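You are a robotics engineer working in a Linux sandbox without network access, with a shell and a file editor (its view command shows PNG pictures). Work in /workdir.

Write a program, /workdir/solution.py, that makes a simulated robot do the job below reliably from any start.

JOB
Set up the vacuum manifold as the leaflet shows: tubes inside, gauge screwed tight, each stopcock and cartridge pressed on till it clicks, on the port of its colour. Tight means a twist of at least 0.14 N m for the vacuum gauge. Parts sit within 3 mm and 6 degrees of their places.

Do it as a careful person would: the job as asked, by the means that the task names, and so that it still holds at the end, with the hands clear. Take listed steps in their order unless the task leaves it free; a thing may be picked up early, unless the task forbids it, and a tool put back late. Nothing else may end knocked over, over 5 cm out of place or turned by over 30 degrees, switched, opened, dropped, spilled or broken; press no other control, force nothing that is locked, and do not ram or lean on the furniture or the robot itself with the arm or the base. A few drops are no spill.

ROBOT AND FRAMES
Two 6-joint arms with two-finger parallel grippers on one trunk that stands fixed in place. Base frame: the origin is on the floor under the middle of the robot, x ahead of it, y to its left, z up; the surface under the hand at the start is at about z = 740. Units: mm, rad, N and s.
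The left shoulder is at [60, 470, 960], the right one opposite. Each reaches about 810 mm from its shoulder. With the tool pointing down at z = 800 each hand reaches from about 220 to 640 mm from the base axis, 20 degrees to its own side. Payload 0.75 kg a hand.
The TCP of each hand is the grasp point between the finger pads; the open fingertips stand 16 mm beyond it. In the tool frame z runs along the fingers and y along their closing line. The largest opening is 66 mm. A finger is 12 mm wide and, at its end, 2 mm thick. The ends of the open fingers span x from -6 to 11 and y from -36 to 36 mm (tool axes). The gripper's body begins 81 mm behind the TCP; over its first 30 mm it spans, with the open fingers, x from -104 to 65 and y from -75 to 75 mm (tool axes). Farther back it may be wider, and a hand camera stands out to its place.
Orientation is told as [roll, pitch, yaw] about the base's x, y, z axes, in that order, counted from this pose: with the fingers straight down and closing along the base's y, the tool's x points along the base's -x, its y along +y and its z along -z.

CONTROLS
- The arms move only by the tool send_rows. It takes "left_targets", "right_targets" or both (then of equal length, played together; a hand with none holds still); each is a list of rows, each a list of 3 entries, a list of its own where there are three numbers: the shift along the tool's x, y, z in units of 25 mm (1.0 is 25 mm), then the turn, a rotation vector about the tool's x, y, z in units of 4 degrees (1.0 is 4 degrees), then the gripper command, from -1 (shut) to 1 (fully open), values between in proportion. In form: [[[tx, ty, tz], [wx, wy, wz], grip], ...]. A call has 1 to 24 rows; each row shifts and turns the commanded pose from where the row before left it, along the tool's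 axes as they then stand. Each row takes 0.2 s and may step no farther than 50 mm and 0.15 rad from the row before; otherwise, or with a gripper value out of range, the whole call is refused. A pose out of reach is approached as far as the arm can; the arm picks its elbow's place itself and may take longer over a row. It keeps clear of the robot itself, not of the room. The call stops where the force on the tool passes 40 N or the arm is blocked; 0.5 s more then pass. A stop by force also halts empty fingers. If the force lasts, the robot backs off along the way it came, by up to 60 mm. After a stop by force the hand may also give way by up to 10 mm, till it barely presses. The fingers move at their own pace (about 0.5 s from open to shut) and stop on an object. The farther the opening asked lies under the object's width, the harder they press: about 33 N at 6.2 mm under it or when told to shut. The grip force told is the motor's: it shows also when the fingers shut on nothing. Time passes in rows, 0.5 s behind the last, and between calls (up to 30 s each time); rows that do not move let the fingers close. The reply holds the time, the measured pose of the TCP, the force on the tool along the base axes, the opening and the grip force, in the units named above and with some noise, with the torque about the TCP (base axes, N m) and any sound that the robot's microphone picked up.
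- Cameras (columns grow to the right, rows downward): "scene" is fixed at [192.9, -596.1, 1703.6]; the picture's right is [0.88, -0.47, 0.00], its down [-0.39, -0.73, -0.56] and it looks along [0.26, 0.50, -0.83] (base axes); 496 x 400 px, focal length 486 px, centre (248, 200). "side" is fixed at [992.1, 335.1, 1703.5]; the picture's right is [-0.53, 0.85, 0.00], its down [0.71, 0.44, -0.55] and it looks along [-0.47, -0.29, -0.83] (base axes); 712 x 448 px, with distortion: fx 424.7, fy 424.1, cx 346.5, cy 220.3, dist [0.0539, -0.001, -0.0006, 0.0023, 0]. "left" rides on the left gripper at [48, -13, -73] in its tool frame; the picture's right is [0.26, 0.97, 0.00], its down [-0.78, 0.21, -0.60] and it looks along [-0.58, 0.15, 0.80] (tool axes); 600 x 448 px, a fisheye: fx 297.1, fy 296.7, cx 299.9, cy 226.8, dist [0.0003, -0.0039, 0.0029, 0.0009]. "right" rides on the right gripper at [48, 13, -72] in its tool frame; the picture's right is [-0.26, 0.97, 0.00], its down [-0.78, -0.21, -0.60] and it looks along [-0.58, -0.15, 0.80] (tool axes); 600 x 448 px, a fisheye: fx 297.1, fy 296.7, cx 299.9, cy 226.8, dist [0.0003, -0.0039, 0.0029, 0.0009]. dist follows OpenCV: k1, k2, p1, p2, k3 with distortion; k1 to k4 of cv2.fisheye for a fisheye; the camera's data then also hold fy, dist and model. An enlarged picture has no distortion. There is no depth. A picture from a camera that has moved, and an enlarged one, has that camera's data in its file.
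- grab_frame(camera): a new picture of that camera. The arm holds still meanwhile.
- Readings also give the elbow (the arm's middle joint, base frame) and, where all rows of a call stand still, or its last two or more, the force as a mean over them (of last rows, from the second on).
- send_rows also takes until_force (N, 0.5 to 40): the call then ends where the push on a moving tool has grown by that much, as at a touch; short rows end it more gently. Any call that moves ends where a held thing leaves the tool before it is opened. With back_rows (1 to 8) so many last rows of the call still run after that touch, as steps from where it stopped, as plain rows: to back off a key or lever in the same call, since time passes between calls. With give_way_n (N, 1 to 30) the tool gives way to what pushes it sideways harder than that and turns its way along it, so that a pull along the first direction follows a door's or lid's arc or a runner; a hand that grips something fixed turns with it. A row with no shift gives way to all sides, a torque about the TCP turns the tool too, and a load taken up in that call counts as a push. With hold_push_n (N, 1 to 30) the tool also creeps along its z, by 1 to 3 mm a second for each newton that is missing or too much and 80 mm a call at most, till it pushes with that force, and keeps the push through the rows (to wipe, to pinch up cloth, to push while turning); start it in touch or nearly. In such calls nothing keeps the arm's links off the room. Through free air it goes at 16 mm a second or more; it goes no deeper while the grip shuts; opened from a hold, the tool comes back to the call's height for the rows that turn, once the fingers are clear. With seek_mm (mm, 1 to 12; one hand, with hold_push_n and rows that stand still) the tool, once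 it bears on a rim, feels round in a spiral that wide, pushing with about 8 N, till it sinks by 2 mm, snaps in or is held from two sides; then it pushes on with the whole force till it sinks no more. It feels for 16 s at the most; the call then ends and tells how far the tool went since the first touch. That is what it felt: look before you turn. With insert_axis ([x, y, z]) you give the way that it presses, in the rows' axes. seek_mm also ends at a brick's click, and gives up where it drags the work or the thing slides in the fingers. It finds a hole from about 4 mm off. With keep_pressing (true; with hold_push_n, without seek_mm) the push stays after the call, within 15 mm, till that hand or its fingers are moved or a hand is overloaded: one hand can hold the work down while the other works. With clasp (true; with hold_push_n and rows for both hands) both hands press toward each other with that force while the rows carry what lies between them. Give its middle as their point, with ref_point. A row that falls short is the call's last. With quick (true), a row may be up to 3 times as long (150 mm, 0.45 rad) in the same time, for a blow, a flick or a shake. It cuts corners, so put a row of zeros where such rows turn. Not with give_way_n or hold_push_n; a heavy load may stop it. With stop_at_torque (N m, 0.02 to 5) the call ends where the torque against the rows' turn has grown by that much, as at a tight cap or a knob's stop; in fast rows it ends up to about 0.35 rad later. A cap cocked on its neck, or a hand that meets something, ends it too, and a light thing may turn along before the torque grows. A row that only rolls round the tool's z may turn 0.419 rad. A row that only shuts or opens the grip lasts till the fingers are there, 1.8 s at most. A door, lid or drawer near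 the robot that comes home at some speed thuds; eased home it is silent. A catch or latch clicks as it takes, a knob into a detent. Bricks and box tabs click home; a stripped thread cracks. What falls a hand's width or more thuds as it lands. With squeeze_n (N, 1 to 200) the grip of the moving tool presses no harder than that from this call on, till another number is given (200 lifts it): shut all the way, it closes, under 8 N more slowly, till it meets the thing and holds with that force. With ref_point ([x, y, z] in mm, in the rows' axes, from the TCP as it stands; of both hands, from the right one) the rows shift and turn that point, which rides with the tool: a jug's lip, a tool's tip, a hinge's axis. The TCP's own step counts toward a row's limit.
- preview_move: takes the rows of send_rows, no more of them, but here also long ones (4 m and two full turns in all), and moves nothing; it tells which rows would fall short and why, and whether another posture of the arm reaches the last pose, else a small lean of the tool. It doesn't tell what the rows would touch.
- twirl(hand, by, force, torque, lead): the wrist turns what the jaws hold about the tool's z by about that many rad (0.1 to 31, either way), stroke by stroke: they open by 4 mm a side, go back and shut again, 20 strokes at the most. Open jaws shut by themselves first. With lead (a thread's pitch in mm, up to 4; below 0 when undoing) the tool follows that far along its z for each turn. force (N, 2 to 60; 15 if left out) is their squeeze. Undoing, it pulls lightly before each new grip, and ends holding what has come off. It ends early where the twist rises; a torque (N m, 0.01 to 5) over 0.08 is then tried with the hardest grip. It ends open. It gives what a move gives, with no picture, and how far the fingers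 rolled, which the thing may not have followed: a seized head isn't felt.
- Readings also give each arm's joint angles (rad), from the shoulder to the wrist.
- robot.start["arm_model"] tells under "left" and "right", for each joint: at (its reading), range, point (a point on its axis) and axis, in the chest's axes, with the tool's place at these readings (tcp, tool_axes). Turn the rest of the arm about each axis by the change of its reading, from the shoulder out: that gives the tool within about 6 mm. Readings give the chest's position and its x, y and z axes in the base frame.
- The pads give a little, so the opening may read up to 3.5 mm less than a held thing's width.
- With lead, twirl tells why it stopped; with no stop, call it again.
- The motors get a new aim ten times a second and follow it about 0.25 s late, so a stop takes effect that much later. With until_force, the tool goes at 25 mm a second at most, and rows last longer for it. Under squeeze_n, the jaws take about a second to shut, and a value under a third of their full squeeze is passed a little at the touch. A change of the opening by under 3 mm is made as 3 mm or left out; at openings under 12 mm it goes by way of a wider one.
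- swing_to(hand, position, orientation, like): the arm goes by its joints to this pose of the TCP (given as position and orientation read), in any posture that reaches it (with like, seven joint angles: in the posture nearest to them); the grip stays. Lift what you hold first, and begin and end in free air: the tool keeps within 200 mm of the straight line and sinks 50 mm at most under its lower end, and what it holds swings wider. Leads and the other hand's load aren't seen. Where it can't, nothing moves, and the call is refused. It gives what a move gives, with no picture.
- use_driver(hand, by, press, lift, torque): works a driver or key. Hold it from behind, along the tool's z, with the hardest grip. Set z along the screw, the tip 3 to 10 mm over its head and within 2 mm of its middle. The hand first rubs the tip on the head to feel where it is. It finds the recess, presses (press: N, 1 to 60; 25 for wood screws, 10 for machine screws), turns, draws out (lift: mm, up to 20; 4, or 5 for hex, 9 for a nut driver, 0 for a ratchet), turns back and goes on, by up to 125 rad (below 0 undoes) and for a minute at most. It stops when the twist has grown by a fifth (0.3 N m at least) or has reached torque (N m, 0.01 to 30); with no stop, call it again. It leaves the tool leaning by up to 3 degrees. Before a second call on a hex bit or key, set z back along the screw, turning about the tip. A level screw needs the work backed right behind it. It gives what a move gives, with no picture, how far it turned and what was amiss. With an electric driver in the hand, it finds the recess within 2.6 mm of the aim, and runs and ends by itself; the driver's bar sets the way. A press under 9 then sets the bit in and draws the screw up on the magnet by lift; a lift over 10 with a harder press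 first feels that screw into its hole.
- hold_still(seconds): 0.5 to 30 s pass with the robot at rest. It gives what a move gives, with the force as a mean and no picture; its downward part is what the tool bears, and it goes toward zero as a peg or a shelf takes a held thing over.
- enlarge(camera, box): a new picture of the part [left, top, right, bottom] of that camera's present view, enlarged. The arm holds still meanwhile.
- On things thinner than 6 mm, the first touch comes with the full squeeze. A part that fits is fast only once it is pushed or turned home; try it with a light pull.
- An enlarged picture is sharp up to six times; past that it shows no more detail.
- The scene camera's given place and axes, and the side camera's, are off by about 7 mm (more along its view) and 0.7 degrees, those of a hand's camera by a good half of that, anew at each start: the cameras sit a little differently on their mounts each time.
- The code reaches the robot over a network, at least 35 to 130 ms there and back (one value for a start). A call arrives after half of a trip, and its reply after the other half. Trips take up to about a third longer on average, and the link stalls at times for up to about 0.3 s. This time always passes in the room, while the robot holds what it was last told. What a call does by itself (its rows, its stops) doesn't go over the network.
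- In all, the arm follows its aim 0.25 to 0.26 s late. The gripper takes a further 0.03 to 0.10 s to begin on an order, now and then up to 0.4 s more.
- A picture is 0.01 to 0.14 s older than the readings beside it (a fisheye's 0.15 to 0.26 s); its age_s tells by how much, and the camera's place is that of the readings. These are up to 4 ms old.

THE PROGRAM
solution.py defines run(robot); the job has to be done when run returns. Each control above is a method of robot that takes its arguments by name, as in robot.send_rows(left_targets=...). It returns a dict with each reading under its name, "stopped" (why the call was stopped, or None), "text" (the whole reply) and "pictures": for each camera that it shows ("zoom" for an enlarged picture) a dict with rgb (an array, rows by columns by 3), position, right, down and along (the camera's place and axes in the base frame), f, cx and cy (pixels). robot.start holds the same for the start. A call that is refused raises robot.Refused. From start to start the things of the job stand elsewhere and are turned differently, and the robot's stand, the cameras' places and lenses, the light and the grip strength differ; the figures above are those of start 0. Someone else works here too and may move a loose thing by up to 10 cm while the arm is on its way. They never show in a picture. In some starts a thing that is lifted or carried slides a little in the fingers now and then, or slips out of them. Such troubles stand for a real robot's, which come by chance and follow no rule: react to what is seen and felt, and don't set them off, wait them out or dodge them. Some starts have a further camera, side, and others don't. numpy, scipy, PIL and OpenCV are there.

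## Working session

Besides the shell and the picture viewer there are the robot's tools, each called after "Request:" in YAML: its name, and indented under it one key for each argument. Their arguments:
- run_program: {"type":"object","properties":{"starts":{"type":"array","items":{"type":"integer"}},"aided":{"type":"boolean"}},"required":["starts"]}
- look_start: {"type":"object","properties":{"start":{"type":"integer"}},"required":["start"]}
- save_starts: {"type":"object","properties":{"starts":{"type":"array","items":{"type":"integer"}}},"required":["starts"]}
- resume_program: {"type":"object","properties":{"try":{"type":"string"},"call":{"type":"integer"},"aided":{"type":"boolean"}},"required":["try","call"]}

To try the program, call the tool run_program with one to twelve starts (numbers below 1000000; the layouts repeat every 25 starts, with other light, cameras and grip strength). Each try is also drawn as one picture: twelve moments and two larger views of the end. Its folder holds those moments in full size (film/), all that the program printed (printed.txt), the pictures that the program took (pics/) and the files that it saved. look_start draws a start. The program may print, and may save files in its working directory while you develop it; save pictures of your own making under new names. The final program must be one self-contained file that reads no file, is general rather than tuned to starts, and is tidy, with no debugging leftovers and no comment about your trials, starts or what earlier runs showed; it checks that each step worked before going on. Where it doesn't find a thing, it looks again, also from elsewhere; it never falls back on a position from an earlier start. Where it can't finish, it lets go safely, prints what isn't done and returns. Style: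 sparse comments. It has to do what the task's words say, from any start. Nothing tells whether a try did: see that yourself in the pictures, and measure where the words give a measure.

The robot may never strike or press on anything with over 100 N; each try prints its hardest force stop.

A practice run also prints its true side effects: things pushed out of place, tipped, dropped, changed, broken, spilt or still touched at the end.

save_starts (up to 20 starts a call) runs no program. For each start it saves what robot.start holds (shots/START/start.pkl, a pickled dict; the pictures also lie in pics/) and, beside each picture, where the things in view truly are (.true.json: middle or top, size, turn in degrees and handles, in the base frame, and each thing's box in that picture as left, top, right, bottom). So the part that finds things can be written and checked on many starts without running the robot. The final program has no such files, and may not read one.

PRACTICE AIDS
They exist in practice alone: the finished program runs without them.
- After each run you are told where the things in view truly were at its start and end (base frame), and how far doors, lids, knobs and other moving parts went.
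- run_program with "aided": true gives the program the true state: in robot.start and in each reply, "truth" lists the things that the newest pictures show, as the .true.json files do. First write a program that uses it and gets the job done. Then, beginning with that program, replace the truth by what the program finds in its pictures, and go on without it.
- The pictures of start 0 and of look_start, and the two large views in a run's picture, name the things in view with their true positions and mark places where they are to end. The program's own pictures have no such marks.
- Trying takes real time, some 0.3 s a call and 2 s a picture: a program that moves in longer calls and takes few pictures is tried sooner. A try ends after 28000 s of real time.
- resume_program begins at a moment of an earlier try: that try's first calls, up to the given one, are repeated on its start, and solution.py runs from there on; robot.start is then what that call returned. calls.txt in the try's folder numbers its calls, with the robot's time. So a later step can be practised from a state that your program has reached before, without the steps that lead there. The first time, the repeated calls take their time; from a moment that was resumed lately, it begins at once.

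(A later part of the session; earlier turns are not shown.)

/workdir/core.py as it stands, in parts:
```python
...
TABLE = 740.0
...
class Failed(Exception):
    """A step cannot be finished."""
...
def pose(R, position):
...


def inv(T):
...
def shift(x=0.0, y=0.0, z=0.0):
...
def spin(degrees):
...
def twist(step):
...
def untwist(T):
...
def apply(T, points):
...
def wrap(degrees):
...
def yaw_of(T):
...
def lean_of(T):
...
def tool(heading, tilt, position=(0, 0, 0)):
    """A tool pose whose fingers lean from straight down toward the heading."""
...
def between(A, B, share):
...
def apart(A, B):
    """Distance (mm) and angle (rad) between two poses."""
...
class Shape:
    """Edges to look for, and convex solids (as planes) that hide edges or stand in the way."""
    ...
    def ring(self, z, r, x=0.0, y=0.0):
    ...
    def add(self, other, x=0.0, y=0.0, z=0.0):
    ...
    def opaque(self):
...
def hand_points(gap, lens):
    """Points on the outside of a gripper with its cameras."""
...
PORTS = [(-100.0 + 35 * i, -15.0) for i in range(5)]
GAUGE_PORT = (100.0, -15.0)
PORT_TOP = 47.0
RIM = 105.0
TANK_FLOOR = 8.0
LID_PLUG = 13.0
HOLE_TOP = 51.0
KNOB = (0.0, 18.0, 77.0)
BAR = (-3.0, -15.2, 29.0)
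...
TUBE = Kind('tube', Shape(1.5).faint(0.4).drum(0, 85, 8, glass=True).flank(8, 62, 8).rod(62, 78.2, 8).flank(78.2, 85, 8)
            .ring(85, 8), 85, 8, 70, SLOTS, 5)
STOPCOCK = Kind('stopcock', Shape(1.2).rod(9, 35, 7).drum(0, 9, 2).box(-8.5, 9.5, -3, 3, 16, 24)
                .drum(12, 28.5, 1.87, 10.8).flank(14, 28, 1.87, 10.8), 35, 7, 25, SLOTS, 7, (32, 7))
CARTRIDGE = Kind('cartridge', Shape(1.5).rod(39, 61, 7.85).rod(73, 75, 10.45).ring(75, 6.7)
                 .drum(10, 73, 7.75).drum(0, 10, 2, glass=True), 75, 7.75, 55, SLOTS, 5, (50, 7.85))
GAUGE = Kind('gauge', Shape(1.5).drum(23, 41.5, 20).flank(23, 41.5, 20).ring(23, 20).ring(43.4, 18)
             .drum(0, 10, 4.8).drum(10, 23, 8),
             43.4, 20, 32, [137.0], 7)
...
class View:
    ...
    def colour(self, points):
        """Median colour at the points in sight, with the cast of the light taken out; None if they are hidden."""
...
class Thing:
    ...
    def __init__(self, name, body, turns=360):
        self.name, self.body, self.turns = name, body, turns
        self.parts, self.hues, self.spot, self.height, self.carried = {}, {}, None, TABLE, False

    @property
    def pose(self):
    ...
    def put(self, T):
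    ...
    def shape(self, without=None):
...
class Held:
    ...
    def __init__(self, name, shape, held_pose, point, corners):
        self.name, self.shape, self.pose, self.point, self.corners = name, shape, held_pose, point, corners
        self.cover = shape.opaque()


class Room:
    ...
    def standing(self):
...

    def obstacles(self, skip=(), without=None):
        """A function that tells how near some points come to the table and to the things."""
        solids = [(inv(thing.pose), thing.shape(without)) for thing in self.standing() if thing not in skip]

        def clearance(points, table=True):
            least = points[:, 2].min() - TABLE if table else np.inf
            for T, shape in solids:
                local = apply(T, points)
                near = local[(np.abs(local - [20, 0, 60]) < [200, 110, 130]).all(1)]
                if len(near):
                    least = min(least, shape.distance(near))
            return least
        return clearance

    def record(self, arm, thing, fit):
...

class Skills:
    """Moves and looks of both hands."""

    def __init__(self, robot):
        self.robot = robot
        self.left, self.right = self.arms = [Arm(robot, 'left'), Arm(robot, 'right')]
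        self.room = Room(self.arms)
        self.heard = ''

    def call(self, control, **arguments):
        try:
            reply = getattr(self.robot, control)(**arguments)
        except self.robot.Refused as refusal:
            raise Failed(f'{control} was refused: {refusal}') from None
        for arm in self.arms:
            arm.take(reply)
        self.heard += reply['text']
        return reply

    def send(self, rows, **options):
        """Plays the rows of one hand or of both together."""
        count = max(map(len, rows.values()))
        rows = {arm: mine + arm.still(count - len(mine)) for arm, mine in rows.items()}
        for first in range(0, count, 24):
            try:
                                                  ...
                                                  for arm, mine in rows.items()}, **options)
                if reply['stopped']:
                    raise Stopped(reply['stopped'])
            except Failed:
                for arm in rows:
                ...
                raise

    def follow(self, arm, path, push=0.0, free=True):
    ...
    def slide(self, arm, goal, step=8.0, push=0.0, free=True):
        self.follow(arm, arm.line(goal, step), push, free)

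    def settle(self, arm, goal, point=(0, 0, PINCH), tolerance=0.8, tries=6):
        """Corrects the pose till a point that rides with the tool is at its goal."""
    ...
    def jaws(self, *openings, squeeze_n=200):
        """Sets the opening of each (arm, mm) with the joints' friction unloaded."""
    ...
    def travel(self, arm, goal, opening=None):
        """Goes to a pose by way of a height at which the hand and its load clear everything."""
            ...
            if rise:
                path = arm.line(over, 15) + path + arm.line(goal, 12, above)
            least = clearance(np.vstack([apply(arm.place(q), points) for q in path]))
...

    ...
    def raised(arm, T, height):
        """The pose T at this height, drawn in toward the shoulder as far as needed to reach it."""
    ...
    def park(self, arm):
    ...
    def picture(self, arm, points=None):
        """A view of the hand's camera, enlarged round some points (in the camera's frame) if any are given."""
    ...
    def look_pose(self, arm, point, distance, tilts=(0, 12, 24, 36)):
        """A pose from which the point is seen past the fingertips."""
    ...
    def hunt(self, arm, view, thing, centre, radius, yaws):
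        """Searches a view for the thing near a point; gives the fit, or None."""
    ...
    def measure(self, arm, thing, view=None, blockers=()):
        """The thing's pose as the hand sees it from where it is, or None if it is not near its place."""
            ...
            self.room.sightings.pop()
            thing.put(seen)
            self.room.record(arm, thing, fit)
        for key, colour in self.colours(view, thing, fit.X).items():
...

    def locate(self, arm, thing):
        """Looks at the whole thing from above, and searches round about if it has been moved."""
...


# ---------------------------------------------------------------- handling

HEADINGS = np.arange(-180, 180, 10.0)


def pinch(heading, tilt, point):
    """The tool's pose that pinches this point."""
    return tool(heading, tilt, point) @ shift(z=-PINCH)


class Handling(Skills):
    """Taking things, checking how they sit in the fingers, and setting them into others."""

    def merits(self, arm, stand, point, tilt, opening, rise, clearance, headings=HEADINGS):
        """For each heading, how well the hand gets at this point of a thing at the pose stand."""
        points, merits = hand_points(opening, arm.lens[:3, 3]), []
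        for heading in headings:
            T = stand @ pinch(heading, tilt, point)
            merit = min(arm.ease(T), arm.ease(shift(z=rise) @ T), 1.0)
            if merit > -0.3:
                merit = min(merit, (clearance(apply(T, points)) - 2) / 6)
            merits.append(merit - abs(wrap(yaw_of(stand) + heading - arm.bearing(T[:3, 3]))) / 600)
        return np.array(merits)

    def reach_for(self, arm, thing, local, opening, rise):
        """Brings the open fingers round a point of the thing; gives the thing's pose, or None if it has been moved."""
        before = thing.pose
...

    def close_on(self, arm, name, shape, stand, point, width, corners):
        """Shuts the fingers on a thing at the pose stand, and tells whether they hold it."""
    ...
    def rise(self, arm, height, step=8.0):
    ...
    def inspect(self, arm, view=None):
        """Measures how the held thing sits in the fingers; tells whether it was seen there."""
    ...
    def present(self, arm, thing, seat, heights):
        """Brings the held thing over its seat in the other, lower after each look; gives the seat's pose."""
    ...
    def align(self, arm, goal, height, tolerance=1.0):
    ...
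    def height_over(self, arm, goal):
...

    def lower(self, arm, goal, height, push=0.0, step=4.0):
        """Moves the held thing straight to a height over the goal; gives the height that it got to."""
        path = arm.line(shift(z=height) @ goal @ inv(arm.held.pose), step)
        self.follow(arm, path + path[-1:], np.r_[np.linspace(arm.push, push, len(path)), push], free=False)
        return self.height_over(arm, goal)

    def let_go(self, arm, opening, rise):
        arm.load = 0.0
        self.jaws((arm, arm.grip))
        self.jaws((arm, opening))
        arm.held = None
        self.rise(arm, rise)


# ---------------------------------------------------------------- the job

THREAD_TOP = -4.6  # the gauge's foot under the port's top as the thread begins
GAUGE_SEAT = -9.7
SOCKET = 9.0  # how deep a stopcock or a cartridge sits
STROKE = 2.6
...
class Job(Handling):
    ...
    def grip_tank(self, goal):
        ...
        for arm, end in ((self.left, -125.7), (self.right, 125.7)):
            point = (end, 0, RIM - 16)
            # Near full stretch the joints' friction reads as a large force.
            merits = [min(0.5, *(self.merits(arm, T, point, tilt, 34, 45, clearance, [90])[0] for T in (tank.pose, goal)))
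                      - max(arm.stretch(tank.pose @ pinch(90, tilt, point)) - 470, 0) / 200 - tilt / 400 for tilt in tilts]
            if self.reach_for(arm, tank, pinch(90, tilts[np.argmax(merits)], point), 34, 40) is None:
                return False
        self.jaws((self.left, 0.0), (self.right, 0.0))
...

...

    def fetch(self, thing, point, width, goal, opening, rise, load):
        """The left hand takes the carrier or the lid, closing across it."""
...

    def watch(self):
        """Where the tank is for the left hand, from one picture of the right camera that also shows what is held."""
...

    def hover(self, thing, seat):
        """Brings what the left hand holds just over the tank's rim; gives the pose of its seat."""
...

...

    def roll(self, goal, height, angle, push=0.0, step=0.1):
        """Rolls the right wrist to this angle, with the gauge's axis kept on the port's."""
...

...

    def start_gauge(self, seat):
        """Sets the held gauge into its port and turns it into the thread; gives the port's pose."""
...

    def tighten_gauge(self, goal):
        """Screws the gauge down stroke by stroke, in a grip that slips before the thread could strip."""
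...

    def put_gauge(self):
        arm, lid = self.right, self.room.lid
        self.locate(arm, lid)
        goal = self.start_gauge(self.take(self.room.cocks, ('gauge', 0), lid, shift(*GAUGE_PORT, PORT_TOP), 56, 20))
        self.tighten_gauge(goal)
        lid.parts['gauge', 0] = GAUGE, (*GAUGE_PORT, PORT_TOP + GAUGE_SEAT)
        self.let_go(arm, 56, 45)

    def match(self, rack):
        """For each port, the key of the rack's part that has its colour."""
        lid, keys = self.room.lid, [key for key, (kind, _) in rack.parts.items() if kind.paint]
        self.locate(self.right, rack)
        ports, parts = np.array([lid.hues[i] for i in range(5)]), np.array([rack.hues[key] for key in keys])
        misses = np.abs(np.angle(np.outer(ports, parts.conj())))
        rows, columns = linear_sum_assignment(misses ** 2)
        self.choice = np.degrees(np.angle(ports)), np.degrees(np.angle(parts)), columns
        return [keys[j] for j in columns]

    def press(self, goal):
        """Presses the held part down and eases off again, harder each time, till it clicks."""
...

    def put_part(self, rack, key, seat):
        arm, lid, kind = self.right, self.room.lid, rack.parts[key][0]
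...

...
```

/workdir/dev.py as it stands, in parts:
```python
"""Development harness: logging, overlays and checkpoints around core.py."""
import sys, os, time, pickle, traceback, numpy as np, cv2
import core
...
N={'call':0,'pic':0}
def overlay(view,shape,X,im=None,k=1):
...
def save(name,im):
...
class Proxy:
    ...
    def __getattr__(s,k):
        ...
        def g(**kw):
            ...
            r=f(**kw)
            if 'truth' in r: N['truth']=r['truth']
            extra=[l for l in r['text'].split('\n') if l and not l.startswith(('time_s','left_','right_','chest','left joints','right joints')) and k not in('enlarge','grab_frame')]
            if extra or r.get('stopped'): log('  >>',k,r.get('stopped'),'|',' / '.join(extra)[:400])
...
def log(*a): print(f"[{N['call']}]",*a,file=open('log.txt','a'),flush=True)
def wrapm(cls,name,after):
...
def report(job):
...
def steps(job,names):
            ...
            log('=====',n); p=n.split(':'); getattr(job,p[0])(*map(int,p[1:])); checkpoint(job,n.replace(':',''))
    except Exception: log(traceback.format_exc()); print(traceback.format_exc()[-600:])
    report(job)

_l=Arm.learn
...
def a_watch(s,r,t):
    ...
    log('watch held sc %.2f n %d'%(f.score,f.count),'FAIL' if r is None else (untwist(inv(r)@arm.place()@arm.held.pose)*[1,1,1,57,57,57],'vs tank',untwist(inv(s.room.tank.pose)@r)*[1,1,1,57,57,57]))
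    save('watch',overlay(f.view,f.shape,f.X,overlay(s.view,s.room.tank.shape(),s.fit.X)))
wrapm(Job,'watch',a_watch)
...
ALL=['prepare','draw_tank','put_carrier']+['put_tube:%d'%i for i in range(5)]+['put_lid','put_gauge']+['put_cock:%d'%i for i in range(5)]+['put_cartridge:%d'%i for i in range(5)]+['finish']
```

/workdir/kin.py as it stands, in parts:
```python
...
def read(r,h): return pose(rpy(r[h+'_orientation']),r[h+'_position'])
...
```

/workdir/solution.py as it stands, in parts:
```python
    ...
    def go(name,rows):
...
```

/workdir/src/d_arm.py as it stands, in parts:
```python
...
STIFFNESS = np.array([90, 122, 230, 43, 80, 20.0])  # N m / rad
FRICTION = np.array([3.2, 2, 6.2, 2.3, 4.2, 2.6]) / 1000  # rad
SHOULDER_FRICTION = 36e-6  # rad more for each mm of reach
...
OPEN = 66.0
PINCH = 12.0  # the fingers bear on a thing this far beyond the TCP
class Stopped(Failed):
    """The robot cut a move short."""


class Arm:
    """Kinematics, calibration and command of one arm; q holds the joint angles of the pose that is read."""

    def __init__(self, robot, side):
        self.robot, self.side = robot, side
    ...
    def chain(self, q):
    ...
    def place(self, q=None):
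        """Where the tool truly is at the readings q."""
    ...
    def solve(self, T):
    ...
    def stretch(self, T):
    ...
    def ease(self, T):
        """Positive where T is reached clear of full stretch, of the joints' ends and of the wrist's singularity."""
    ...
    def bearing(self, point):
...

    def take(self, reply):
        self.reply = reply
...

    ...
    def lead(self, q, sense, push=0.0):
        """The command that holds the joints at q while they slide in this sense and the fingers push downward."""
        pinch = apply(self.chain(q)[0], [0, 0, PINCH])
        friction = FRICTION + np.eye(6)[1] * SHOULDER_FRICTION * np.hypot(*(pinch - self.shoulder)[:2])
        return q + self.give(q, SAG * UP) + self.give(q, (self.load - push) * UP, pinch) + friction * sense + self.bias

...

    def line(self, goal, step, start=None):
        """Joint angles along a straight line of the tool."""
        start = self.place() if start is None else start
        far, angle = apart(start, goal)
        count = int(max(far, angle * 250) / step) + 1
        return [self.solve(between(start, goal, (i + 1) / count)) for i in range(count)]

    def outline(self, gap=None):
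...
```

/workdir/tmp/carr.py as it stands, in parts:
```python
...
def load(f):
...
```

```bash
cd /workdir; python3 - <<'E'
def sub(f,a,b):
    s=open(f).read(); assert s.count(a)==1,(f,a,s.count(a)); open(f,'w').write(s.replace(a,b))
d='src/d_arm.py'
sub(d,'[3.2, 2, 6.2','[3.2, 1.1, 6.2'); sub(d,'36e-6','39.5e-6')
sub(d,'''        pinch = apply(self.chain(q)[0], [0, 0, PINCH])
        friction = FRICTION + np.eye(6)[1] * SHOULDER_FRICTION * np.hypot(*(pinch - self.shoulder)[:2])
''','''        pinch, wrist = apply(self.chain(q)[0], [(0, 0, PINCH), self.wrist])
        friction = FRICTION + np.eye(6)[1] * SHOULDER_FRICTION * np.hypot(*(wrist - self.shoulder)[:2])
''')
sub(d,'''    """The robot cut a move short."""

''','''    """The robot cut a move short."""


class Lost(Failed):
    """A thing has left the fingers."""

''')
sub(d,'''    def line(self, goal, step, start=None):
        """Joint angles along a straight line of the tool."""
        start = self.place() if start is None else start
        far, angle = apart(start, goal)
        count = int(max(far, angle * 250) / step) + 1
        return [self.solve(between(start, goal, (i + 1) / count)) for i in range(count)]
''','''    def line(self, poses, step):
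        """Joint angles along straight lines of the tool from pose to pose."""
        path = []
        for start, goal in zip(poses, poses[1:]):
            far, angle = apart(start, goal)
            count = int(max(far, angle * 250) / step) + 1
            path += [self.solve(between(start, goal, (i + 1) / count)) for i in range(count)]
        return path
''')
e='src/e_room.py'
sub(e,'''        self.cover = shape.opaque()
''','''        self.cover, self.fast = shape.opaque(), False
''')
sub(e,'''    def obstacles(self''','''    def put(self, thing, T):
        """Notes a thing's new place; the tank and what is set into it go together."""
        stack = [other for other in self.standing() if other is self.tank or other.height > TABLE]
        for other in stack if thing in stack else [thing]:
            other.put(T)

    def obstacles(self''')
f='src/f_skills.py'
sub(f,'''                if reply['stopped']:
                    raise Stopped(reply['stopped'])
''','''                for arm in self.arms:
                    if arm.held and arm.grip == 0 and arm.gap < 4:
                        raise Lost(f'the {arm.held.name} has slipped out of the fingers')
                if reply['stopped']:
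                    raise Stopped(reply['stopped'])
''')
sub(f,"arm.line(goal, step), push, free)","arm.line([arm.place(), goal], step), push, free)")
sub(f,"arm.line(over, 15) + path + arm.line(goal, 12, above)","arm.line([start, over], 15) + path + arm.line([above, goal], 12)")
sub(f,'''            thing.put(seen)
''','''            self.room.put(thing, seen)
''')
s=open(f).read()
i=s.index('    def locate(')
s=s[:i]+'''    def locate(self, arm, thing, enough=lambda: True):
        """Looks at the whole thing from above, from further sides if need be, and searches if it has been moved."""
        middle = thing.height + 0.6 * thing.body.points[:, 2].max()
        for dx, dy, distance in LOOKS:
            centre = thing.spot[:2]
            self.travel(arm, self.look_pose(arm, [centre[0] + dx, centre[1] + dy, middle], distance),
                        None if arm.held else OPEN)
            seen = self.measure(arm, thing)
            if seen is None:
                view = self.picture(arm)
                fit = self.hunt(arm, view, thing, centre, 150, thing.spot[3] + np.arange(-60, 61, 3.0))
                if fit:
                    self.room.put(thing, view.camera @ fit.X)
                    self.room.record(arm, thing, fit)
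                    seen = thing.pose
            if seen is not None and enough():
                return seen
        raise Failed(f'the {thing.name} is not seen well')
'''
s=s.replace('''class Skills:''','''LOOKS = [(0, 0, 260), (-40, 0, 340), (60, 0, 340), (0, 90, 320), (0, -90, 320), (-40, 50, 240), (-40, -50, 240)]


class Skills:''')
open(f,'w').write(s)
E
python3 - <<'E'
s=open('/workdir/src/g_job.py').read()
def part(a,b): return s[s.index(a):s.index(b)]
head='''# ---------------------------------------------------------------- handling

HEADINGS = np.arange(-180, 180, 10.0)
ASIDE = [(0, 0), (0, 0), (0, 1), (0, -1), (1, 0), (-1, 0)]  # offsets of the aim from try to try


def pinch(heading, tilt, point):
    """The tool's pose that pinches this point."""
    return tool(heading, tilt, point) @ shift(z=-PINCH)


class Handling(Skills):
    """Taking things, checking how they sit in the fingers, and setting them into others."""

    @staticmethod
    def merits(arm, poses, opening, rise, clearance):
        """How well the hand gets to each pose of the tool and up from it."""
        points, merits = hand_points(opening, arm.lens[:3, 3]), []
        for T in poses:
            merit = min(arm.ease(T), arm.ease(shift(z=rise) @ T), 1.0)
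            if merit > -0.3:
                merit = min(merit, (clearance(apply(T, points)) - 2) / 6)
            merits.append(merit - abs(wrap(yaw_of(T) + 180 - arm.bearing(T[:3, 3]))) / 600)
        return np.array(merits)

'''
body=part('    def reach_for(','    def lower(')
body+='''    def lower(self, arm, goal, height, push=0.0, step=4.0):
        """Moves the held thing straight to a height over the goal; gives the height that it got to."""
        path = arm.line([arm.place(), shift(z=height) @ goal @ inv(arm.held.pose)], step)
        self.follow(arm, path + path[-1:], np.r_[np.linspace(arm.push, push, len(path)), push], free=False)
        return self.height_over(arm, goal)

    def let_go(self, arm, opening, rise):
        """Opens the fingers and draws them up and back from what they held."""
        arm.load = 0.0
        self.jaws((arm, arm.grip))
        here, arm.held = arm.place(), None
        self.jaws((arm, opening))
        back = here @ shift(z=-rise / 2)
        self.follow(arm, arm.line([here, back, self.raised(arm, back, here[2, 3] + rise)], 6), free=False)


'''
open('/workdir/src/g_handling.py','w').write(head+body)
job=s[s.index('# ---------------------------------------------------------------- the job'):]
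open('/workdir/src/h_job.py','w').write(job)
E
rm src/g_job.py; sed -i 's/\[a-g\]/[a-z]/' build.sh
python3 - <<'E'
f='/workdir/src/h_job.py'
s=open(f).read()
def sub(a,b):
    global s
    assert s.count(a)==1,(a,s.count(a)); s=s.replace(a,b)
def cut(a,b,new):
    global s
    i=s.index(a); j=s.index(b,i) if b else len(s); s=s[:i]+new+s[j:]
sub('''            merits = [min(0.5, *(self.merits(arm, T, point, tilt, 34, 45, clearance, [90])[0] for T in (tank.pose, goal)))
                      - max(arm.stretch(tank.pose @ pinch(90, tilt, point)) - 470, 0) / 200 - tilt / 400 for tilt in tilts]
            if self.reach_for(arm, tank, pinch(90, tilts[np.argmax(merits)], point), 34, 40) is None:
''','''            merits = [min(0.5, *self.merits(arm, [tank.pose @ grip, goal @ grip], 34, 45, clearance))
                      - max(arm.stretch(tank.pose @ grip) - 470, 0) / 200 - lean / 400 for lean, grip in zip(tilts, grips)]
            if self.reach_for(arm, tank, grips[np.argmax(merits)], 34, 40) is None:
''')
sub("            point = (end, 0, RIM - 16)\n","            grips = [pinch(90, tilt, (end, 0, RIM - 16)) for tilt in tilts]\n")
cut('    def fetch(','    def watch(','''    def fetch(self, thing, point, width, opening, load):
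        """The left hand takes the carrier or the lid, closing across it."""
        arm, options = self.left, list(itertools.product((0, 180), range(0, 35, 5)))
        grips, over = [pinch(heading, tilt, point) for heading, tilt in options], shift(z=RIM) @ self.room.tank.pose
        for _ in range(4):
            merits = np.minimum(self.merits(arm, thing.pose @ grips, opening, 60, self.room.obstacles(skip=[thing])),
                                self.merits(arm, over @ grips, opening, 25, lambda _: 10))
            seen = self.reach_for(arm, thing, grips[np.argmax(merits - np.array(options)[:, 1] / 150)], opening, 40)
            if seen is None:
                continue
            if self.close_on(arm, thing.name, thing.body, seen, point, width, thing.body.corners()):
                thing.carried, arm.load = True, load
                self.rise(arm, 40)
                self.inspect(arm)
                return
            self.rise(arm, 40)
        raise Failed(f'the {thing.name} could not be taken')

''')
cut('    def hover(','    def take(','''    def hover(self, thing):
        """Brings what the left hand holds just over the tank's rim; gives the tank's pose."""
        arm, tank = self.left, self.room.tank
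        for _ in range(3):
            self.travel(self.right, self.look_pose(self.right, apply(tank.pose, [20, 0, RIM + 45]), 310, (35, 25)), OPEN)
            before = tank.pose
            self.travel(arm, shift(z=RIM + 18) @ before @ inv(arm.held.pose))
            self.inspect(arm)
            seen = self.watch()
            if seen is not None and apart(seen, before)[0] < 12:
                self.align(arm, seen, RIM + 12)
                closer = self.watch()
                return seen if closer is None else closer
            self.park(arm)
            self.locate(self.right, tank)
        raise Failed(f'the {thing.name} could not be brought over the tank')

    def dip_in(self, rim, dip):
        """Dips one end of the held thing into the rim, leads it up to the wall there, and levels it lower down."""
        arm = self.left
        poses = [rim @ twist([x, 0, z, 0, np.radians(dip) * share, 0]) @ inv(arm.held.pose)
                 for x, z, share in ((-3, 5 + 2 * dip, 1), (-3, -1, 1), (1, -2, 1), (1, -9, 0.5), (0, -15, 0))]
        self.slide(arm, poses[0], step=4)
        self.settle(arm, poses[0], arm.held.pose[:3, 3], 1.0, 4)
        self.follow(arm, arm.line([arm.place()] + poses[1:], 2), free=False)
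        self.inspect(arm)
        return self.height_over(arm, rim) < -9 and lean_of(inv(rim) @ arm.place() @ arm.held.pose) < 2.2

    def set_in(self, thing, seat, dip, opening, rise):
        """Lowers the carrier or the lid onto its seat in the tank and lets go."""
        arm = self.left
        for aside in ASIDE:
            goal = self.hover(thing) @ shift(z=seat)
            if self.dip_in(goal @ shift(*aside, RIM - seat), dip):
                if RIM - seat > 25:
                    self.lower(arm, goal, 10, step=6)
                if self.lower(arm, goal, -3, push=1.5, step=2.5) < 3:
                    thing.height, thing.carried = TABLE + seat, False
                    thing.put(goal)
                    self.let_go(arm, opening, rise)
                    return
            self.lower(arm, goal, RIM - seat + 20)
        raise Failed(f'the {thing.name} does not go into the tank')

    def sits(self, arm, thing):
        """Looks whether the carrier or the lid lies level on its seat."""
        seen = self.locate(arm, thing)
        return lean_of(seen) < 1.8 and abs(seen[2, 3] - thing.height) < 4

    def put_in_tank(self, thing, seat, dip, point, width, opening, rise, load):
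        for _ in range(3):
            if not self.left.held:
                self.fetch(thing, point, width, opening, load)
            self.set_in(thing, seat, dip, opening - 2, rise)
            if self.sits(self.left, thing):
                self.park(self.left)
                return
        raise Failed(f'the {thing.name} does not sit in the tank')

    def put_carrier(self):
        self.put_in_tank(self.room.carrier, TANK_FLOOR, 4.5, KNOB, 18, 32, 70, 1.5)

    def put_lid(self):
        self.put_in_tank(self.room.lid, RIM - LID_PLUG, 2.5, BAR, 29.5, 46, 50, 3.5)

''')
cut('    def take(','    def roll(','''    def take(self, rack, key, seat, opening, depth):
        """The right hand takes a part out of its rack, in a grip that also suits its seat."""
        arm, (kind, position) = self.right, rack.parts[key]
        point, tilts = (0, 0, kind.grip), [0] if kind is GAUGE else range(15, 50, 5)
        headings = HEADINGS[np.abs(wrap(2 * HEADINGS)) <= 50] if kind is STOPCOCK else HEADINGS
        for _ in range(4):
            clearance, options = self.room.obstacles(without=key), []
            for tilt in tilts:
                grips = [pinch(heading, tilt, point) for heading in headings]
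                here = self.merits(arm, rack.pose @ shift(*position) @ grips, opening, 60, clearance)
                there = self.merits(arm, seat @ grips, opening, depth + 20, clearance)
                merits = np.minimum(here, there if kind is STOPCOCK else there.max()) + 0.05 * here
                options.append((merits.max() - abs(tilt - 27) / 100, tilt, grips[merits.argmax()]))
            local = shift(*position) @ max(options)[2]
            seen = self.reach_for(arm, rack, local, opening, kind.length - kind.grip + 20)
            if seen is None:
                continue
            corners = np.vstack([Shape(6).ring(z, kind.radius).points for z in np.linspace(0, kind.length, 8)])
            if self.close_on(arm, kind.name, kind.shape, seen @ shift(*position), point, 2 * kind.radius, corners):
                del rack.parts[key]
                self.rise(arm, rack.body.points[:, 2].max() - kind.foot + 12, 5)
                self.inspect(arm)
                return
            self.rise(arm, 40)
        raise Failed(f'a {kind.name} could not be taken')

    def facing(self, thing, seat, opening, depth):
        """The seat of the held round part, turned to where the hand has most room."""
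        seats = np.array([seat @ spin(heading) for heading in HEADINGS])
        poses = thing.pose @ seats @ inv(self.right.held.pose)
        return seats[self.merits(self.right, poses, opening, depth + 20, self.room.obstacles()).argmax()]

    def put_tube(self, i):
        arm, carrier = self.right, self.room.carrier
        position = (*PORTS[i], 4.0)
        if not arm.held:
            self.take(self.room.tubes, ('tube', 4 - i), carrier.pose @ shift(*position) @ shift(z=12), 27, RIM - 20)
        for aside in ASIDE:
            seat = self.facing(carrier, shift(*position) @ shift(*aside, 12), 27, RIM - 20) @ shift(z=-12)
            goal = self.present(arm, carrier, seat, [RIM - TANK_FLOOR + 12, HOLE_TOP + 4])
            self.align(arm, goal, HOLE_TOP + 1, 1.4)
            if self.lower(arm, goal, HOLE_TOP - 16) < HOLE_TOP - 10:
                self.lower(arm, goal, 10)
                carrier.parts['tube', i] = TUBE, position
                self.let_go(arm, 22, 60)
                return
            self.rise(arm, 30)
        raise Failed('a tube does not go into the carrier')

''')
cut('    def start_gauge(','    def tighten_gauge(','''    def start_gauge(self):
        """Sets the held gauge into its port and turns it into the thread; gives the port's pose."""
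        arm, lid = self.right, self.room.lid
        for aside in ASIDE:
            seat = shift(*np.add(GAUGE_PORT, aside), PORT_TOP)
            seat = seat @ spin(np.degrees(arm.solve(lid.pose @ seat @ inv(arm.held.pose))[5] + STROKE))
            goal = self.present(arm, lid, seat, [30, 8])
            self.align(arm, goal, 4)
            self.lower(arm, goal, THREAD_TOP - 1, push=1.5, step=2)
            if self.height_over(arm, goal) < THREAD_TOP + 2.5:
                arm.held.fast = True
                self.roll(goal, THREAD_TOP - 1.5, STROKE, push=2)
                self.inspect(arm)
                if self.height_over(arm, goal) < THREAD_TOP + 1.2:
                    return goal
                self.roll(goal, THREAD_TOP + 3, -STROKE - 0.3)
                arm.held.fast = False
            self.rise(arm, 25)
        raise Failed('the gauge does not find its thread')

''')
cut('    def put_gauge(','    def press(','''    def put_gauge(self):
        arm, lid = self.right, self.room.lid
        if not arm.held:
            self.locate(arm, lid, lambda: len(lid.hues) == len(PORTS))
            self.take(self.room.cocks, ('gauge', 0), lid.pose @ shift(*GAUGE_PORT, PORT_TOP), 56, 20)
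        self.tighten_gauge(self.start_gauge())
        lid.parts['gauge', 0] = GAUGE, (*GAUGE_PORT, PORT_TOP + GAUGE_SEAT)
        self.let_go(arm, 56, 45)

    def match(self, rack):
        """For each port, the key of the rack's part that has its colour."""
        lid, keys = self.room.lid, [key for key, (kind, _) in rack.parts.items() if kind.paint]
        self.locate(self.right, rack, lambda: all(key in rack.hues for key in keys))
        ports, parts = np.array([lid.hues[i] for i in range(5)]), np.array([rack.hues[key] for key in keys])
        misses = np.abs(np.angle(np.outer(ports, parts.conj())))
        return [keys[j] for j in linear_sum_assignment(misses ** 2)[1]]

''')
cut('    def put_part(',None,'''    def put_part(self, rack, kind, i, height):
        """Presses the part that has the colour of port i home at this height of the lid."""
        arm, lid, opening = self.right, self.room.lid, 34
        if not rack.order:
            rack.order = self.match(rack)
        if not arm.held:
            self.take(rack, rack.order[i], lid.pose @ shift(*PORTS[i], height), opening - 2, SOCKET)
        for aside in ASIDE:
            seat = shift(*np.add(PORTS[i], aside), height)
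            if kind is CARTRIDGE:
                seat = self.facing(lid, seat, opening, SOCKET)
            goal = self.present(arm, lid, seat, [SOCKET + 25, SOCKET + 5])
            self.align(arm, goal, SOCKET + 2, 1.1)
            self.lower(arm, goal, SOCKET - 4, step=2)
            if self.lower(arm, goal, 0, push=2.5, step=2) < SOCKET - 2 and self.press(goal):
                lid.parts[kind.name, i] = kind, (*PORTS[i], height)
                self.let_go(arm, opening, 50)
                return
            self.rise(arm, 25)
        raise Failed(f'a {kind.name} does not click in')

    def put_cock(self, i):
        self.put_part(self.room.cocks, STOPCOCK, i, PORT_TOP - SOCKET)

    def put_cartridge(self, i):
        self.put_part(self.room.cartridges, CARTRIDGE, i, PORT_TOP + STOPCOCK.length - 2 * SOCKET)

    def finish(self):
        seated = self.sits(self.right, self.room.lid)
        self.park(self.right)
        if not seated:
            raise Failed('the lid does not sit in the tank')

    def steps(self):
        return ([('prepare',), ('draw_tank',), ('put_carrier',)] + [('put_tube', i) for i in range(5)]
                + [('put_lid',), ('put_gauge',)] + [('put_cock', i) for i in range(5)]
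                + [('put_cartridge', i) for i in range(5)] + [('finish',)])


def run(robot):
    job = Job(robot)
    for name, *arguments in job.steps():
        try:
            getattr(job, name)(*arguments)
        except Failed as failure:
            print('Not done:', name, failure)
            return
''')
open(f,'w').write(s)
f='/workdir/src/e_room.py'
s=open(f).read()
sub('''        self.parts, self.hues, self.spot, self.height, self.carried = {}, {}, None, TABLE, False
''','''        self.parts, self.hues, self.order = {}, {}, None
        self.spot, self.height, self.carried = None, TABLE, False
''')
open(f,'w').write(s)
E
./build.sh; grep -n "choice" core.py dev.py; ls runs/023_start1
```

```text
dev.py:91:wrapm(Job,'take',lambda s,r,t,*a:log('took',a[1],getattr(s,'choice',None),'%.1fs'%t))
dev.py:120:wrapm(Job,'match',lambda s,r,t,*a:log('match',s.choice))
calls.txt
ck_draw_tank.pkl
ck_prepare.pkl
ck_put_carrier.pkl
ck_put_lid.pkl
ck_put_tube0.pkl
ck_put_tube1.pkl
ck_put_tube2.pkl
ck_put_tube3.pkl
ck_put_tube4.pkl
drift.txt
film
film.png
learn.txt
log.txt
ov
pics
printed.txt
solution.py
```

```bash
cd /workdir; python3 - <<'E'
import json
t=json.load(open('shots/1/pics/000_scene.true.json'))
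t=t if isinstance(t,list) else t.get('things',t)
for x in t: print(json.dumps(x)[:260])
E
```

```text
{"name": "manifold tank", "centre": [452.0, 61.0, 793.0], "size": [260.0, 116.0, 105.0], "yaw": -76.0, "tilt": 0, "foot_top_z": [740.0, 845.0], "box": [214, 183, 269, 263]}
{"name": "tube carrier", "centre": [382.0, 381.0, 786.0], "size": [238.0, 94.0, 92.0], "yaw": -72.0, "tilt": 0, "foot_top_z": [740.0, 832.0], "box": [183, 275, 232, 345]}
{"name": "manifold lid", "centre": [626.0, 384.0, 763.0], "size": [260.0, 116.0, 47.0], "yaw": -88.0, "tilt": 0, "foot_top_z": [740.0, 787.0], "box": [107, 238, 182, 310]}
{"name": "collection tube", "centre": [651.0, -254.0, 787.0], "size": [16.0, 16.0, 85.0], "yaw": -80.0, "tilt": 0, "foot_top_z": [745.0, 830.0], "box": [240, 142, 244, 155]}
{"name": "collection tube", "centre": [658.0, -294.0, 787.0], "size": [16.0, 16.0, 85.0], "yaw": -80.0, "tilt": 0, "foot_top_z": [745.0, 830.0], "box": [244, 135, 248, 149]}
{"name": "collection tube", "centre": [664.0, -333.0, 787.0], "size": [16.0, 16.0, 85.0], "yaw": -80.0, "tilt": 0, "foot_top_z": [745.0, 830.0], "box": [248, 129, 252, 143]}
{"name": "collection tube", "centre": [671.0, -372.0, 787.0], "size": [16.0, 16.0, 85.0], "yaw": -80.0, "tilt": 0, "foot_top_z": [745.0, 830.0], "box": [251, 123, 255, 136]}
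{"name": "collection tube", "centre": [678.0, -412.0, 787.0], "size": [16.0, 16.0, 85.0], "yaw": -80.0, "tilt": 0, "foot_top_z": [745.0, 830.0], "box": [255, 117, 259, 131]}
{"name": "red stopcock", "centre": [339.0, -247.0, 764.0], "size": [21.0, 14.0, 35.0], "yaw": -73.0, "tilt": 0, "foot_top_z": [747.0, 782.0]}
{"name": "red cartridge", "centre": [578.0, -275.0, 782.0], "size": [21.0, 21.0, 75.0], "yaw": -86.0, "tilt": 0, "foot_top_z": [745.0, 820.0], "box": [258, 147, 264, 160]}
{"name": "yellow stopcock", "centre": [363.0, -323.0, 764.0], "size": [21.0, 14.0, 35.0], "yaw": -73.0, "tilt": 0, "foot_top_z": [747.0, 782.0]}
{"name": "yellow cartridge", "centre": [569.0, -155.0, 782.0], "size": [21.0, 21.0, 75.0], "yaw": -86.0, "tilt": 0, "foot_top_z": [745.0, 820.0], "box": [244, 166, 249, 179]}
{"name": "green stopcock", "centre": [315.0, -171.0, 764.0], "size": [21.0, 14.0, 35.0], "yaw": -73.0, "tilt": 0, "foot_top_z": [747.0, 782.0]}
{"name": "green cartridge", "centre": [581.0, -315.0, 782.0], "size": [21.0, 21.0, 75.0], "yaw": -86.0, "tilt": 0, "foot_top_z": [745.0, 820.0], "box": [263, 141, 267, 154]}
{"name": "blue stopcock", "centre": [327.0, -209.0, 764.0], "size": [21.0, 14.0, 35.0], "yaw": -73.0, "tilt": 0, "foot_top_z": [747.0, 782.0]}
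{"name": "blue cartridge", "centre": [575.0, -235.0, 782.0], "size": [21.0, 21.0, 75.0], "yaw": -86.0, "tilt": 0, "foot_top_z": [745.0, 820.0], "box": [253, 153, 259, 166]}
```

```bash
cd /workdir; python3 - <<'E'
f='dev.py'; s=open(f).read()
def sub(a,b):
    global s
    assert s.count(a)==1,(a,s.count(a)); s=s.replace(a,b)
sub("            if 'truth' in r: N['truth']=r['truth']\n","            if k in('enlarge','grab_frame') and 'truth' in r: N['truth']=r['truth']; print(json.dumps([N['call'],r['truth']]),file=open('truth.txt','a'))\n")
sub("import sys, os,","import json, sys, os,")
sub("log('took',a[1],getattr(s,'choice',None),'%.1fs'%t)","log('took',a[1],'%.1fs'%t)")
sub("log('match',s.choice)","log('match',r,np.degrees(np.angle([s.room.lid.hues[i] for i in range(5)])),np.degrees(np.angle([a[0].hues[k] for k in r])))")
sub("    save('watch',overlay(f.view,f.shape,f.X,overlay(s.view,s.room.tank.shape(),s.fit.X)))","    im=overlay(s.view,s.room.tank.shape(),s.fit.X); f.view.blockers=f.view.blockers[:1]; save('watch',overlay(f.view,f.shape,f.X,im))")
sub("    except Exception: log(traceback.format_exc()); print(traceback.format_exc()[-600:])\n    report(job)\n","    except Exception: log(traceback.format_exc()); print('AT',n,N['call'],traceback.format_exc()[-200:])\n    report(job); judge(job)\n")
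s+='''
wrapm(Job,'dip_in',lambda s,r,t,rim,dip:log('dip_in',r,untwist(inv(rim)@s.left.place()@s.left.held.pose)*[1,1,1,57,57,57]))
def truth(robot):
    out={}
    for c in ('scene','side','right','left'):
        try: t=robot.grab_frame(camera=c).get('truth',[])
        except Exception: continue
        for x in t: out[x['name']+(str(x['centre']) if x['name']=='collection tube' else '')]=x
    return out
def judge(job):
    t=truth(job.robot)
    if 'manifold tank' not in t: return
    k=t['manifold tank']; yaw=k['yaw'] if abs(wrap(k['yaw']+90))<90 else k['yaw']+180
    T=inv(shift(*k['centre'][:2],740)@spin(yaw)); bad=[]; worst=[0,0]
    want={'tube carrier':(0,0,54),'manifold lid':(0,0,115.5),'vacuum gauge':(100,-15,151)}
    for c,p in zip(('red','yellow','green','blue','purple'),PORTS):
        want[c+' stopcock']=(p[0]+2,p[1],147.5); want[c+' cartridge']=(*p,193.5)
    tubes=sorted([n for n in t if n.startswith('collection')],key=lambda n:apply(T,t[n]['centre'])[0])
    for n,p in zip(tubes,PORTS): want[n]=(*p,54.5)
    if len(tubes)<5: bad.append('%d tubes seen'%len(tubes))
    yaws=[]
    for n,p in want.items():
        if n not in t: bad.append(n+' unseen'); continue
        d=apply(T,t[n]['centre'])-p; a=max(t[n]['tilt'],abs(wrap(t[n]['yaw']-yaw)) if 'stopcock' in n or n in('tube carrier','manifold lid') else 0)
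        if 'stopcock' in n: yaws.append(wrap(t[n]['yaw']-yaw))
        log('judge',n,d,a)
        worst=[max(worst[0],np.linalg.norm(d)),max(worst[1],a)]
        if np.linalg.norm(d)>3.5 or a>5: bad.append(n[:18])
    print('JUDGE','OK' if not bad else ('BAD',len(bad),bad[:5]),'worst %.1f mm %d deg'%tuple(worst),'yaws',yaws,'calls',N['call'])
'''
open(f,'w').write(s)
E
cat > solution.py <<'E'
import sys; sys.path.insert(0,'/workdir')
from dev import *
def run(robot):
    N['dump']=0
    steps(Job(Proxy(robot)),ALL)
E
python3 -c "import solution"; df -h /workdir | tail -1; du -sh runs
```

```text
/dev/vda        252G  3.0G   79G   4% /
1.5G	runs
```

Request:
run_program:
  starts: [1,3,5,6]
  aided: true

```text
start 1: the program ran to its end; ended at 1114 s after 552 calls; force stops 0; side effects: none; picture: runs/025_start1/film.png
truly, at the start (base frame, mm): manifold tank middle [452.0, 61.0, 793.0], turned -76.0 degrees; tube carrier middle [382.0, 381.0, 786.0], turned -72.0 degrees; manifold lid middle [626.0, 384.0, 763.0], turned -88.0 degrees; collection tube middle [651.0, -254.0, 787.0], turned -80.0 degrees; collection tube middle [658.0, -294.0, 787.0], turned -80.0 degrees; collection tube middle [664.0, -333.0, 787.0], turned -80.0 degrees; collection tube middle [671.0, -372.0, 787.0], turned -80.0 degrees; collection tube middle [678.0, -412.0, 787.0], turned -80.0 degrees; red stopcock middle [339.0, -247.0, 764.0], turned -73.0 degrees; red cartridge middle [578.0, -275.0, 782.0], turned -86.0 degrees; yellow stopcock middle [363.0, -323.0, 764.0], turned -73.0 degrees; yellow cartridge middle [569.0, -155.0, 782.0], turned -86.0 degrees; green stopcock middle [315.0, -171.0, 764.0], turned -73.0 degrees; green cartridge middle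 [581.0, -315.0, 782.0], turned -86.0 degrees; blue stopcock middle [327.0, -209.0, 764.0], turned -73.0 degrees; blue cartridge middle [575.0, -235.0, 782.0], turned -86.0 degrees
truly, at the end (base frame, mm): manifold tank middle [335.0, 23.0, 793.0], turned -75.0 degrees; tube carrier middle [334.0, 24.0, 794.0], turned -74.0 degrees; manifold lid middle [334.0, 23.0, 855.0], turned -75.0 degrees; collection tube middle [293.0, 117.0, 794.0], turned 6.0 degrees; red stopcock middle [293.0, 114.0, 887.0], turned -73.0 degrees; red cartridge middle [293.0, 116.0, 933.0], turned -115.0 degrees; yellow stopcock middle [303.0, 80.0, 887.0], turned -75.0 degrees; yellow cartridge middle [302.0, 82.0, 933.0], turned -104.0 degrees; green stopcock middle [312.0, 46.0, 887.0], turned -75.0 degrees; green cartridge middle [311.0, 48.0, 933.0], turned -64.0 degrees; blue stopcock middle [321.0, 13.0, 887.0], turned -75.0 degrees; blue cartridge middle [321.0, 14.0, 933.0], turned -64.0 degrees; purple stopcock middle [330.0, -21.0, 887.0], turned -74.0 degrees; purple cartridge middle [330.0, -20.0, 933.0], turned -46.0 degrees; vacuum gauge middle [346.0, -77.0, 891.0], turned 115.0 degrees; valve holder middle [346.0, -276.0, 748.0], turned -73.0 degrees
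JUDGE OK worst 2.2 mm 2 deg yaws [2.0, 0.0, 0.0, 0.0, 1.0] calls 552

start 3: the program ran to its end; ended at 239 s after 131 calls; force stops 0; side effects: sp rack is still touched; picture: runs/025_start3/film.png
truly, at the start (base frame, mm): manifold tank middle [525.0, 33.0, 793.0], turned -71.0 degrees; tube carrier middle [401.0, 353.0, 786.0], turned -109.0 degrees; manifold lid middle [626.0, 368.0, 763.0], turned -92.0 degrees; collection tube middle [674.0, -257.0, 787.0], turned -95.0 degrees; collection tube middle [670.0, -297.0, 787.0], turned -95.0 degrees; collection tube middle [666.0, -337.0, 787.0], turned -95.0 degrees; collection tube middle [663.0, -376.0, 787.0], turned -95.0 degrees; collection tube middle [659.0, -416.0, 787.0], turned -95.0 degrees; red stopcock middle [341.0, -257.0, 764.0], turned -58.0 degrees; red cartridge middle [567.0, -380.0, 782.0], turned -89.0 degrees; yellow stopcock middle [383.0, -325.0, 764.0], turned -58.0 degrees; yellow cartridge middle [566.0, -260.0, 782.0], turned -89.0 degrees; green stopcock middle [299.0, -189.0, 764.0], turned -58.0 degrees; green cartridge middle [568.0, -420.0, 782.0], turned -89.0 degrees; blue stopcock middle [320.0, -223.0, 764.0], turned -58.0 degrees; blue cartridge middle [567.0, -340.0, 782.0], turned -89.0 degrees
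truly, at the end (base frame, mm): manifold tank middle [346.0, 24.0, 793.0], turned -71.0 degrees; tube carrier middle [343.0, 21.0, 901.0], turned -71.0 degrees; manifold lid middle [626.0, 368.0, 763.0], turned -92.0 degrees; collection tube middle [674.0, -257.0, 787.0], turned -95.0 degrees; collection tube middle [670.0, -297.0, 787.0], turned -95.0 degrees; collection tube middle [666.0, -337.0, 787.0], turned -95.0 degrees; collection tube middle [663.0, -376.0, 787.0], turned -95.0 degrees; collection tube middle [659.0, -416.0, 787.0], turned -95.0 degrees; red stopcock middle [341.0, -257.0, 764.0], turned -58.0 degrees; red cartridge middle [567.0, -380.0, 782.0], turned -89.0 degrees; yellow stopcock middle [383.0, -325.0, 764.0], turned -58.0 degrees; yellow cartridge middle [566.0, -260.0, 782.0], turned -89.0 degrees; green stopcock middle [299.0, -189.0, 764.0], turned -58.0 degrees; green cartridge middle [568.0, -420.0, 782.0], turned -89.0 degrees; blue stopcock middle [320.0, -223.0, 764.0], turned -58.0 degrees; blue cartridge middle [567.0, -340.0, 782.0], turned -89.0 degrees
AT put_carrier 127         ~^^^^^^^^^^
  File "/workdir/core.py", line 821, in travel
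    raise Failed(f'the {arm.side} hand cannot reach {goal[:3, 3].round()}')
core.Failed: the left hand cannot reach [367.  25. 952.]

JUDGE ('BAD', 18, ['tube carrier', 'manifold lid', 'vacuum gauge unseen', 'red stopcock', 'red cartridge']) worst 581.7 mm 21 deg yaws [13.0, 13.0, 13.0, 13.0] calls 131

start 5: the program ran to its end; ended at 1090 s after 541 calls; force stops 0; side effects: none; picture: runs/025_start5/film.png
truly, at the start (base frame, mm): manifold tank middle [485.0, 64.0, 793.0], turned -88.0 degrees; tube carrier middle [430.0, 339.0, 786.0], turned -67.0 degrees; manifold lid middle [627.0, 363.0, 763.0], turned -91.0 degrees; collection tube middle [687.0, -268.0, 787.0], turned -107.0 degrees; collection tube middle [675.0, -306.0, 787.0], turned -107.0 degrees; collection tube middle [663.0, -344.0, 787.0], turned -107.0 degrees; collection tube middle [651.0, -382.0, 787.0], turned -107.0 degrees; collection tube middle [640.0, -420.0, 787.0], turned -107.0 degrees; red stopcock middle [426.0, -266.0, 764.0], turned -111.0 degrees; red cartridge middle [548.0, -380.0, 782.0], turned -93.0 degrees; yellow stopcock middle [397.0, -341.0, 764.0], turned -111.0 degrees; yellow cartridge middle [554.0, -260.0, 782.0], turned -93.0 degrees; green stopcock middle [455.0, -191.0, 764.0], turned -111.0 degrees; green cartridge middle [546.0, -420.0, 782.0], turned -93.0 degrees; blue stopcock middle [440.0, -229.0, 764.0], turned -111.0 degrees; blue cartridge middle [550.0, -340.0, 782.0], turned -93.0 degrees
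truly, at the end (base frame, mm): manifold tank middle [318.0, 11.0, 793.0], turned -89.0 degrees; tube carrier middle [315.0, 11.0, 794.0], turned -89.0 degrees; manifold lid middle [317.0, 12.0, 855.0], turned -89.0 degrees; collection tube middle [298.0, 112.0, 794.0], turned -43.0 degrees; red stopcock middle [300.0, 110.0, 887.0], turned -90.0 degrees; red cartridge middle [300.0, 112.0, 933.0], turned -109.0 degrees; yellow stopcock middle [301.0, 75.0, 887.0], turned -90.0 degrees; yellow cartridge middle [301.0, 77.0, 933.0], turned -99.0 degrees; green stopcock middle [301.0, 40.0, 887.0], turned -90.0 degrees; green cartridge middle [300.0, 43.0, 933.0], turned 1.0 degrees; blue stopcock middle [302.0, 5.0, 887.0], turned -90.0 degrees; blue cartridge middle [302.0, 7.0, 933.0], turned -80.0 degrees; purple stopcock middle [302.0, -30.0, 887.0], turned -90.0 degrees; purple cartridge middle [302.0, -27.0, 933.0], turned -19.0 degrees; vacuum gauge middle [303.0, -88.0, 891.0], turned 78.0 degrees; valve holder middle [413.0, -295.0, 748.0], turned -111.0 degrees
JUDGE ('BAD', 3, ['collection tube[29', 'collection tube[29', 'collection tube[30']) worst 4.3 mm 2 deg yaws [-1.0, -1.0, -1.0, -1.0, -1.0] calls 541

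start 6: the program ran to its end; ended at 1121 s after 565 calls; force stops 0; side effects: none; picture: runs/025_start6/film.png
truly, at the start (base frame, mm): manifold tank middle [513.0, 50.0, 793.0], turned -95.0 degrees; tube carrier middle [493.0, 382.0, 786.0], turned -92.0 degrees; manifold lid middle [626.0, 377.0, 763.0], turned -92.0 degrees; collection tube middle [632.0, -212.0, 787.0], turned -84.0 degrees; collection tube middle [636.0, -252.0, 787.0], turned -84.0 degrees; collection tube middle [640.0, -292.0, 787.0], turned -84.0 degrees; collection tube middle [644.0, -332.0, 787.0], turned -84.0 degrees; collection tube middle [648.0, -371.0, 787.0], turned -84.0 degrees; red stopcock middle [367.0, -256.0, 764.0], turned -109.0 degrees; red cartridge middle [562.0, -323.0, 782.0], turned -87.0 degrees; yellow stopcock middle [340.0, -332.0, 764.0], turned -109.0 degrees; yellow cartridge middle [557.0, -203.0, 782.0], turned -87.0 degrees; green stopcock middle [393.0, -181.0, 764.0], turned -109.0 degrees; green cartridge middle [564.0, -363.0, 782.0], turned -87.0 degrees; blue stopcock middle [380.0, -218.0, 764.0], turned -109.0 degrees; blue cartridge middle [560.0, -283.0, 782.0], turned -87.0 degrees
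truly, at the end (base frame, mm): manifold tank middle [302.0, 3.0, 793.0], turned -90.0 degrees; tube carrier middle [305.0, 6.0, 794.0], turned -90.0 degrees; manifold lid middle [301.0, 2.0, 855.0], turned -90.0 degrees; collection tube middle [290.0, -34.0, 794.0], turned -20.0 degrees; collection tube middle [291.0, 71.0, 794.0], turned 26.0 degrees; collection tube middle [290.0, 107.0, 794.0], turned 29.0 degrees; red stopcock middle [287.0, 101.0, 887.0], turned -91.0 degrees; red cartridge middle [287.0, 103.0, 933.0], turned -110.0 degrees; yellow stopcock middle [287.0, 66.0, 887.0], turned -90.0 degrees; yellow cartridge middle [287.0, 68.0, 933.0], turned -94.0 degrees; green stopcock middle [286.0, 31.0, 887.0], turned -91.0 degrees; green cartridge middle [286.0, 33.0, 933.0], turned 0.0 degrees; blue stopcock middle [286.0, -4.0, 887.0], turned -91.0 degrees; blue cartridge middle [286.0, -2.0, 933.0], turned -70.0 degrees; purple stopcock middle [286.0, -39.0, 887.0], turned -91.0 degrees; purple cartridge middle [286.0, -37.0, 933.0], turned -69.0 degrees
JUDGE ('BAD', 7, ['tube carrier', 'vacuum gauge unseen', 'collection tube[29', 'collection tube[29', 'collection tube[28']) worst 5.0 mm 1 deg yaws [-1.0, 0.0, -1.0, -1.0, -1.0] calls 565
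```

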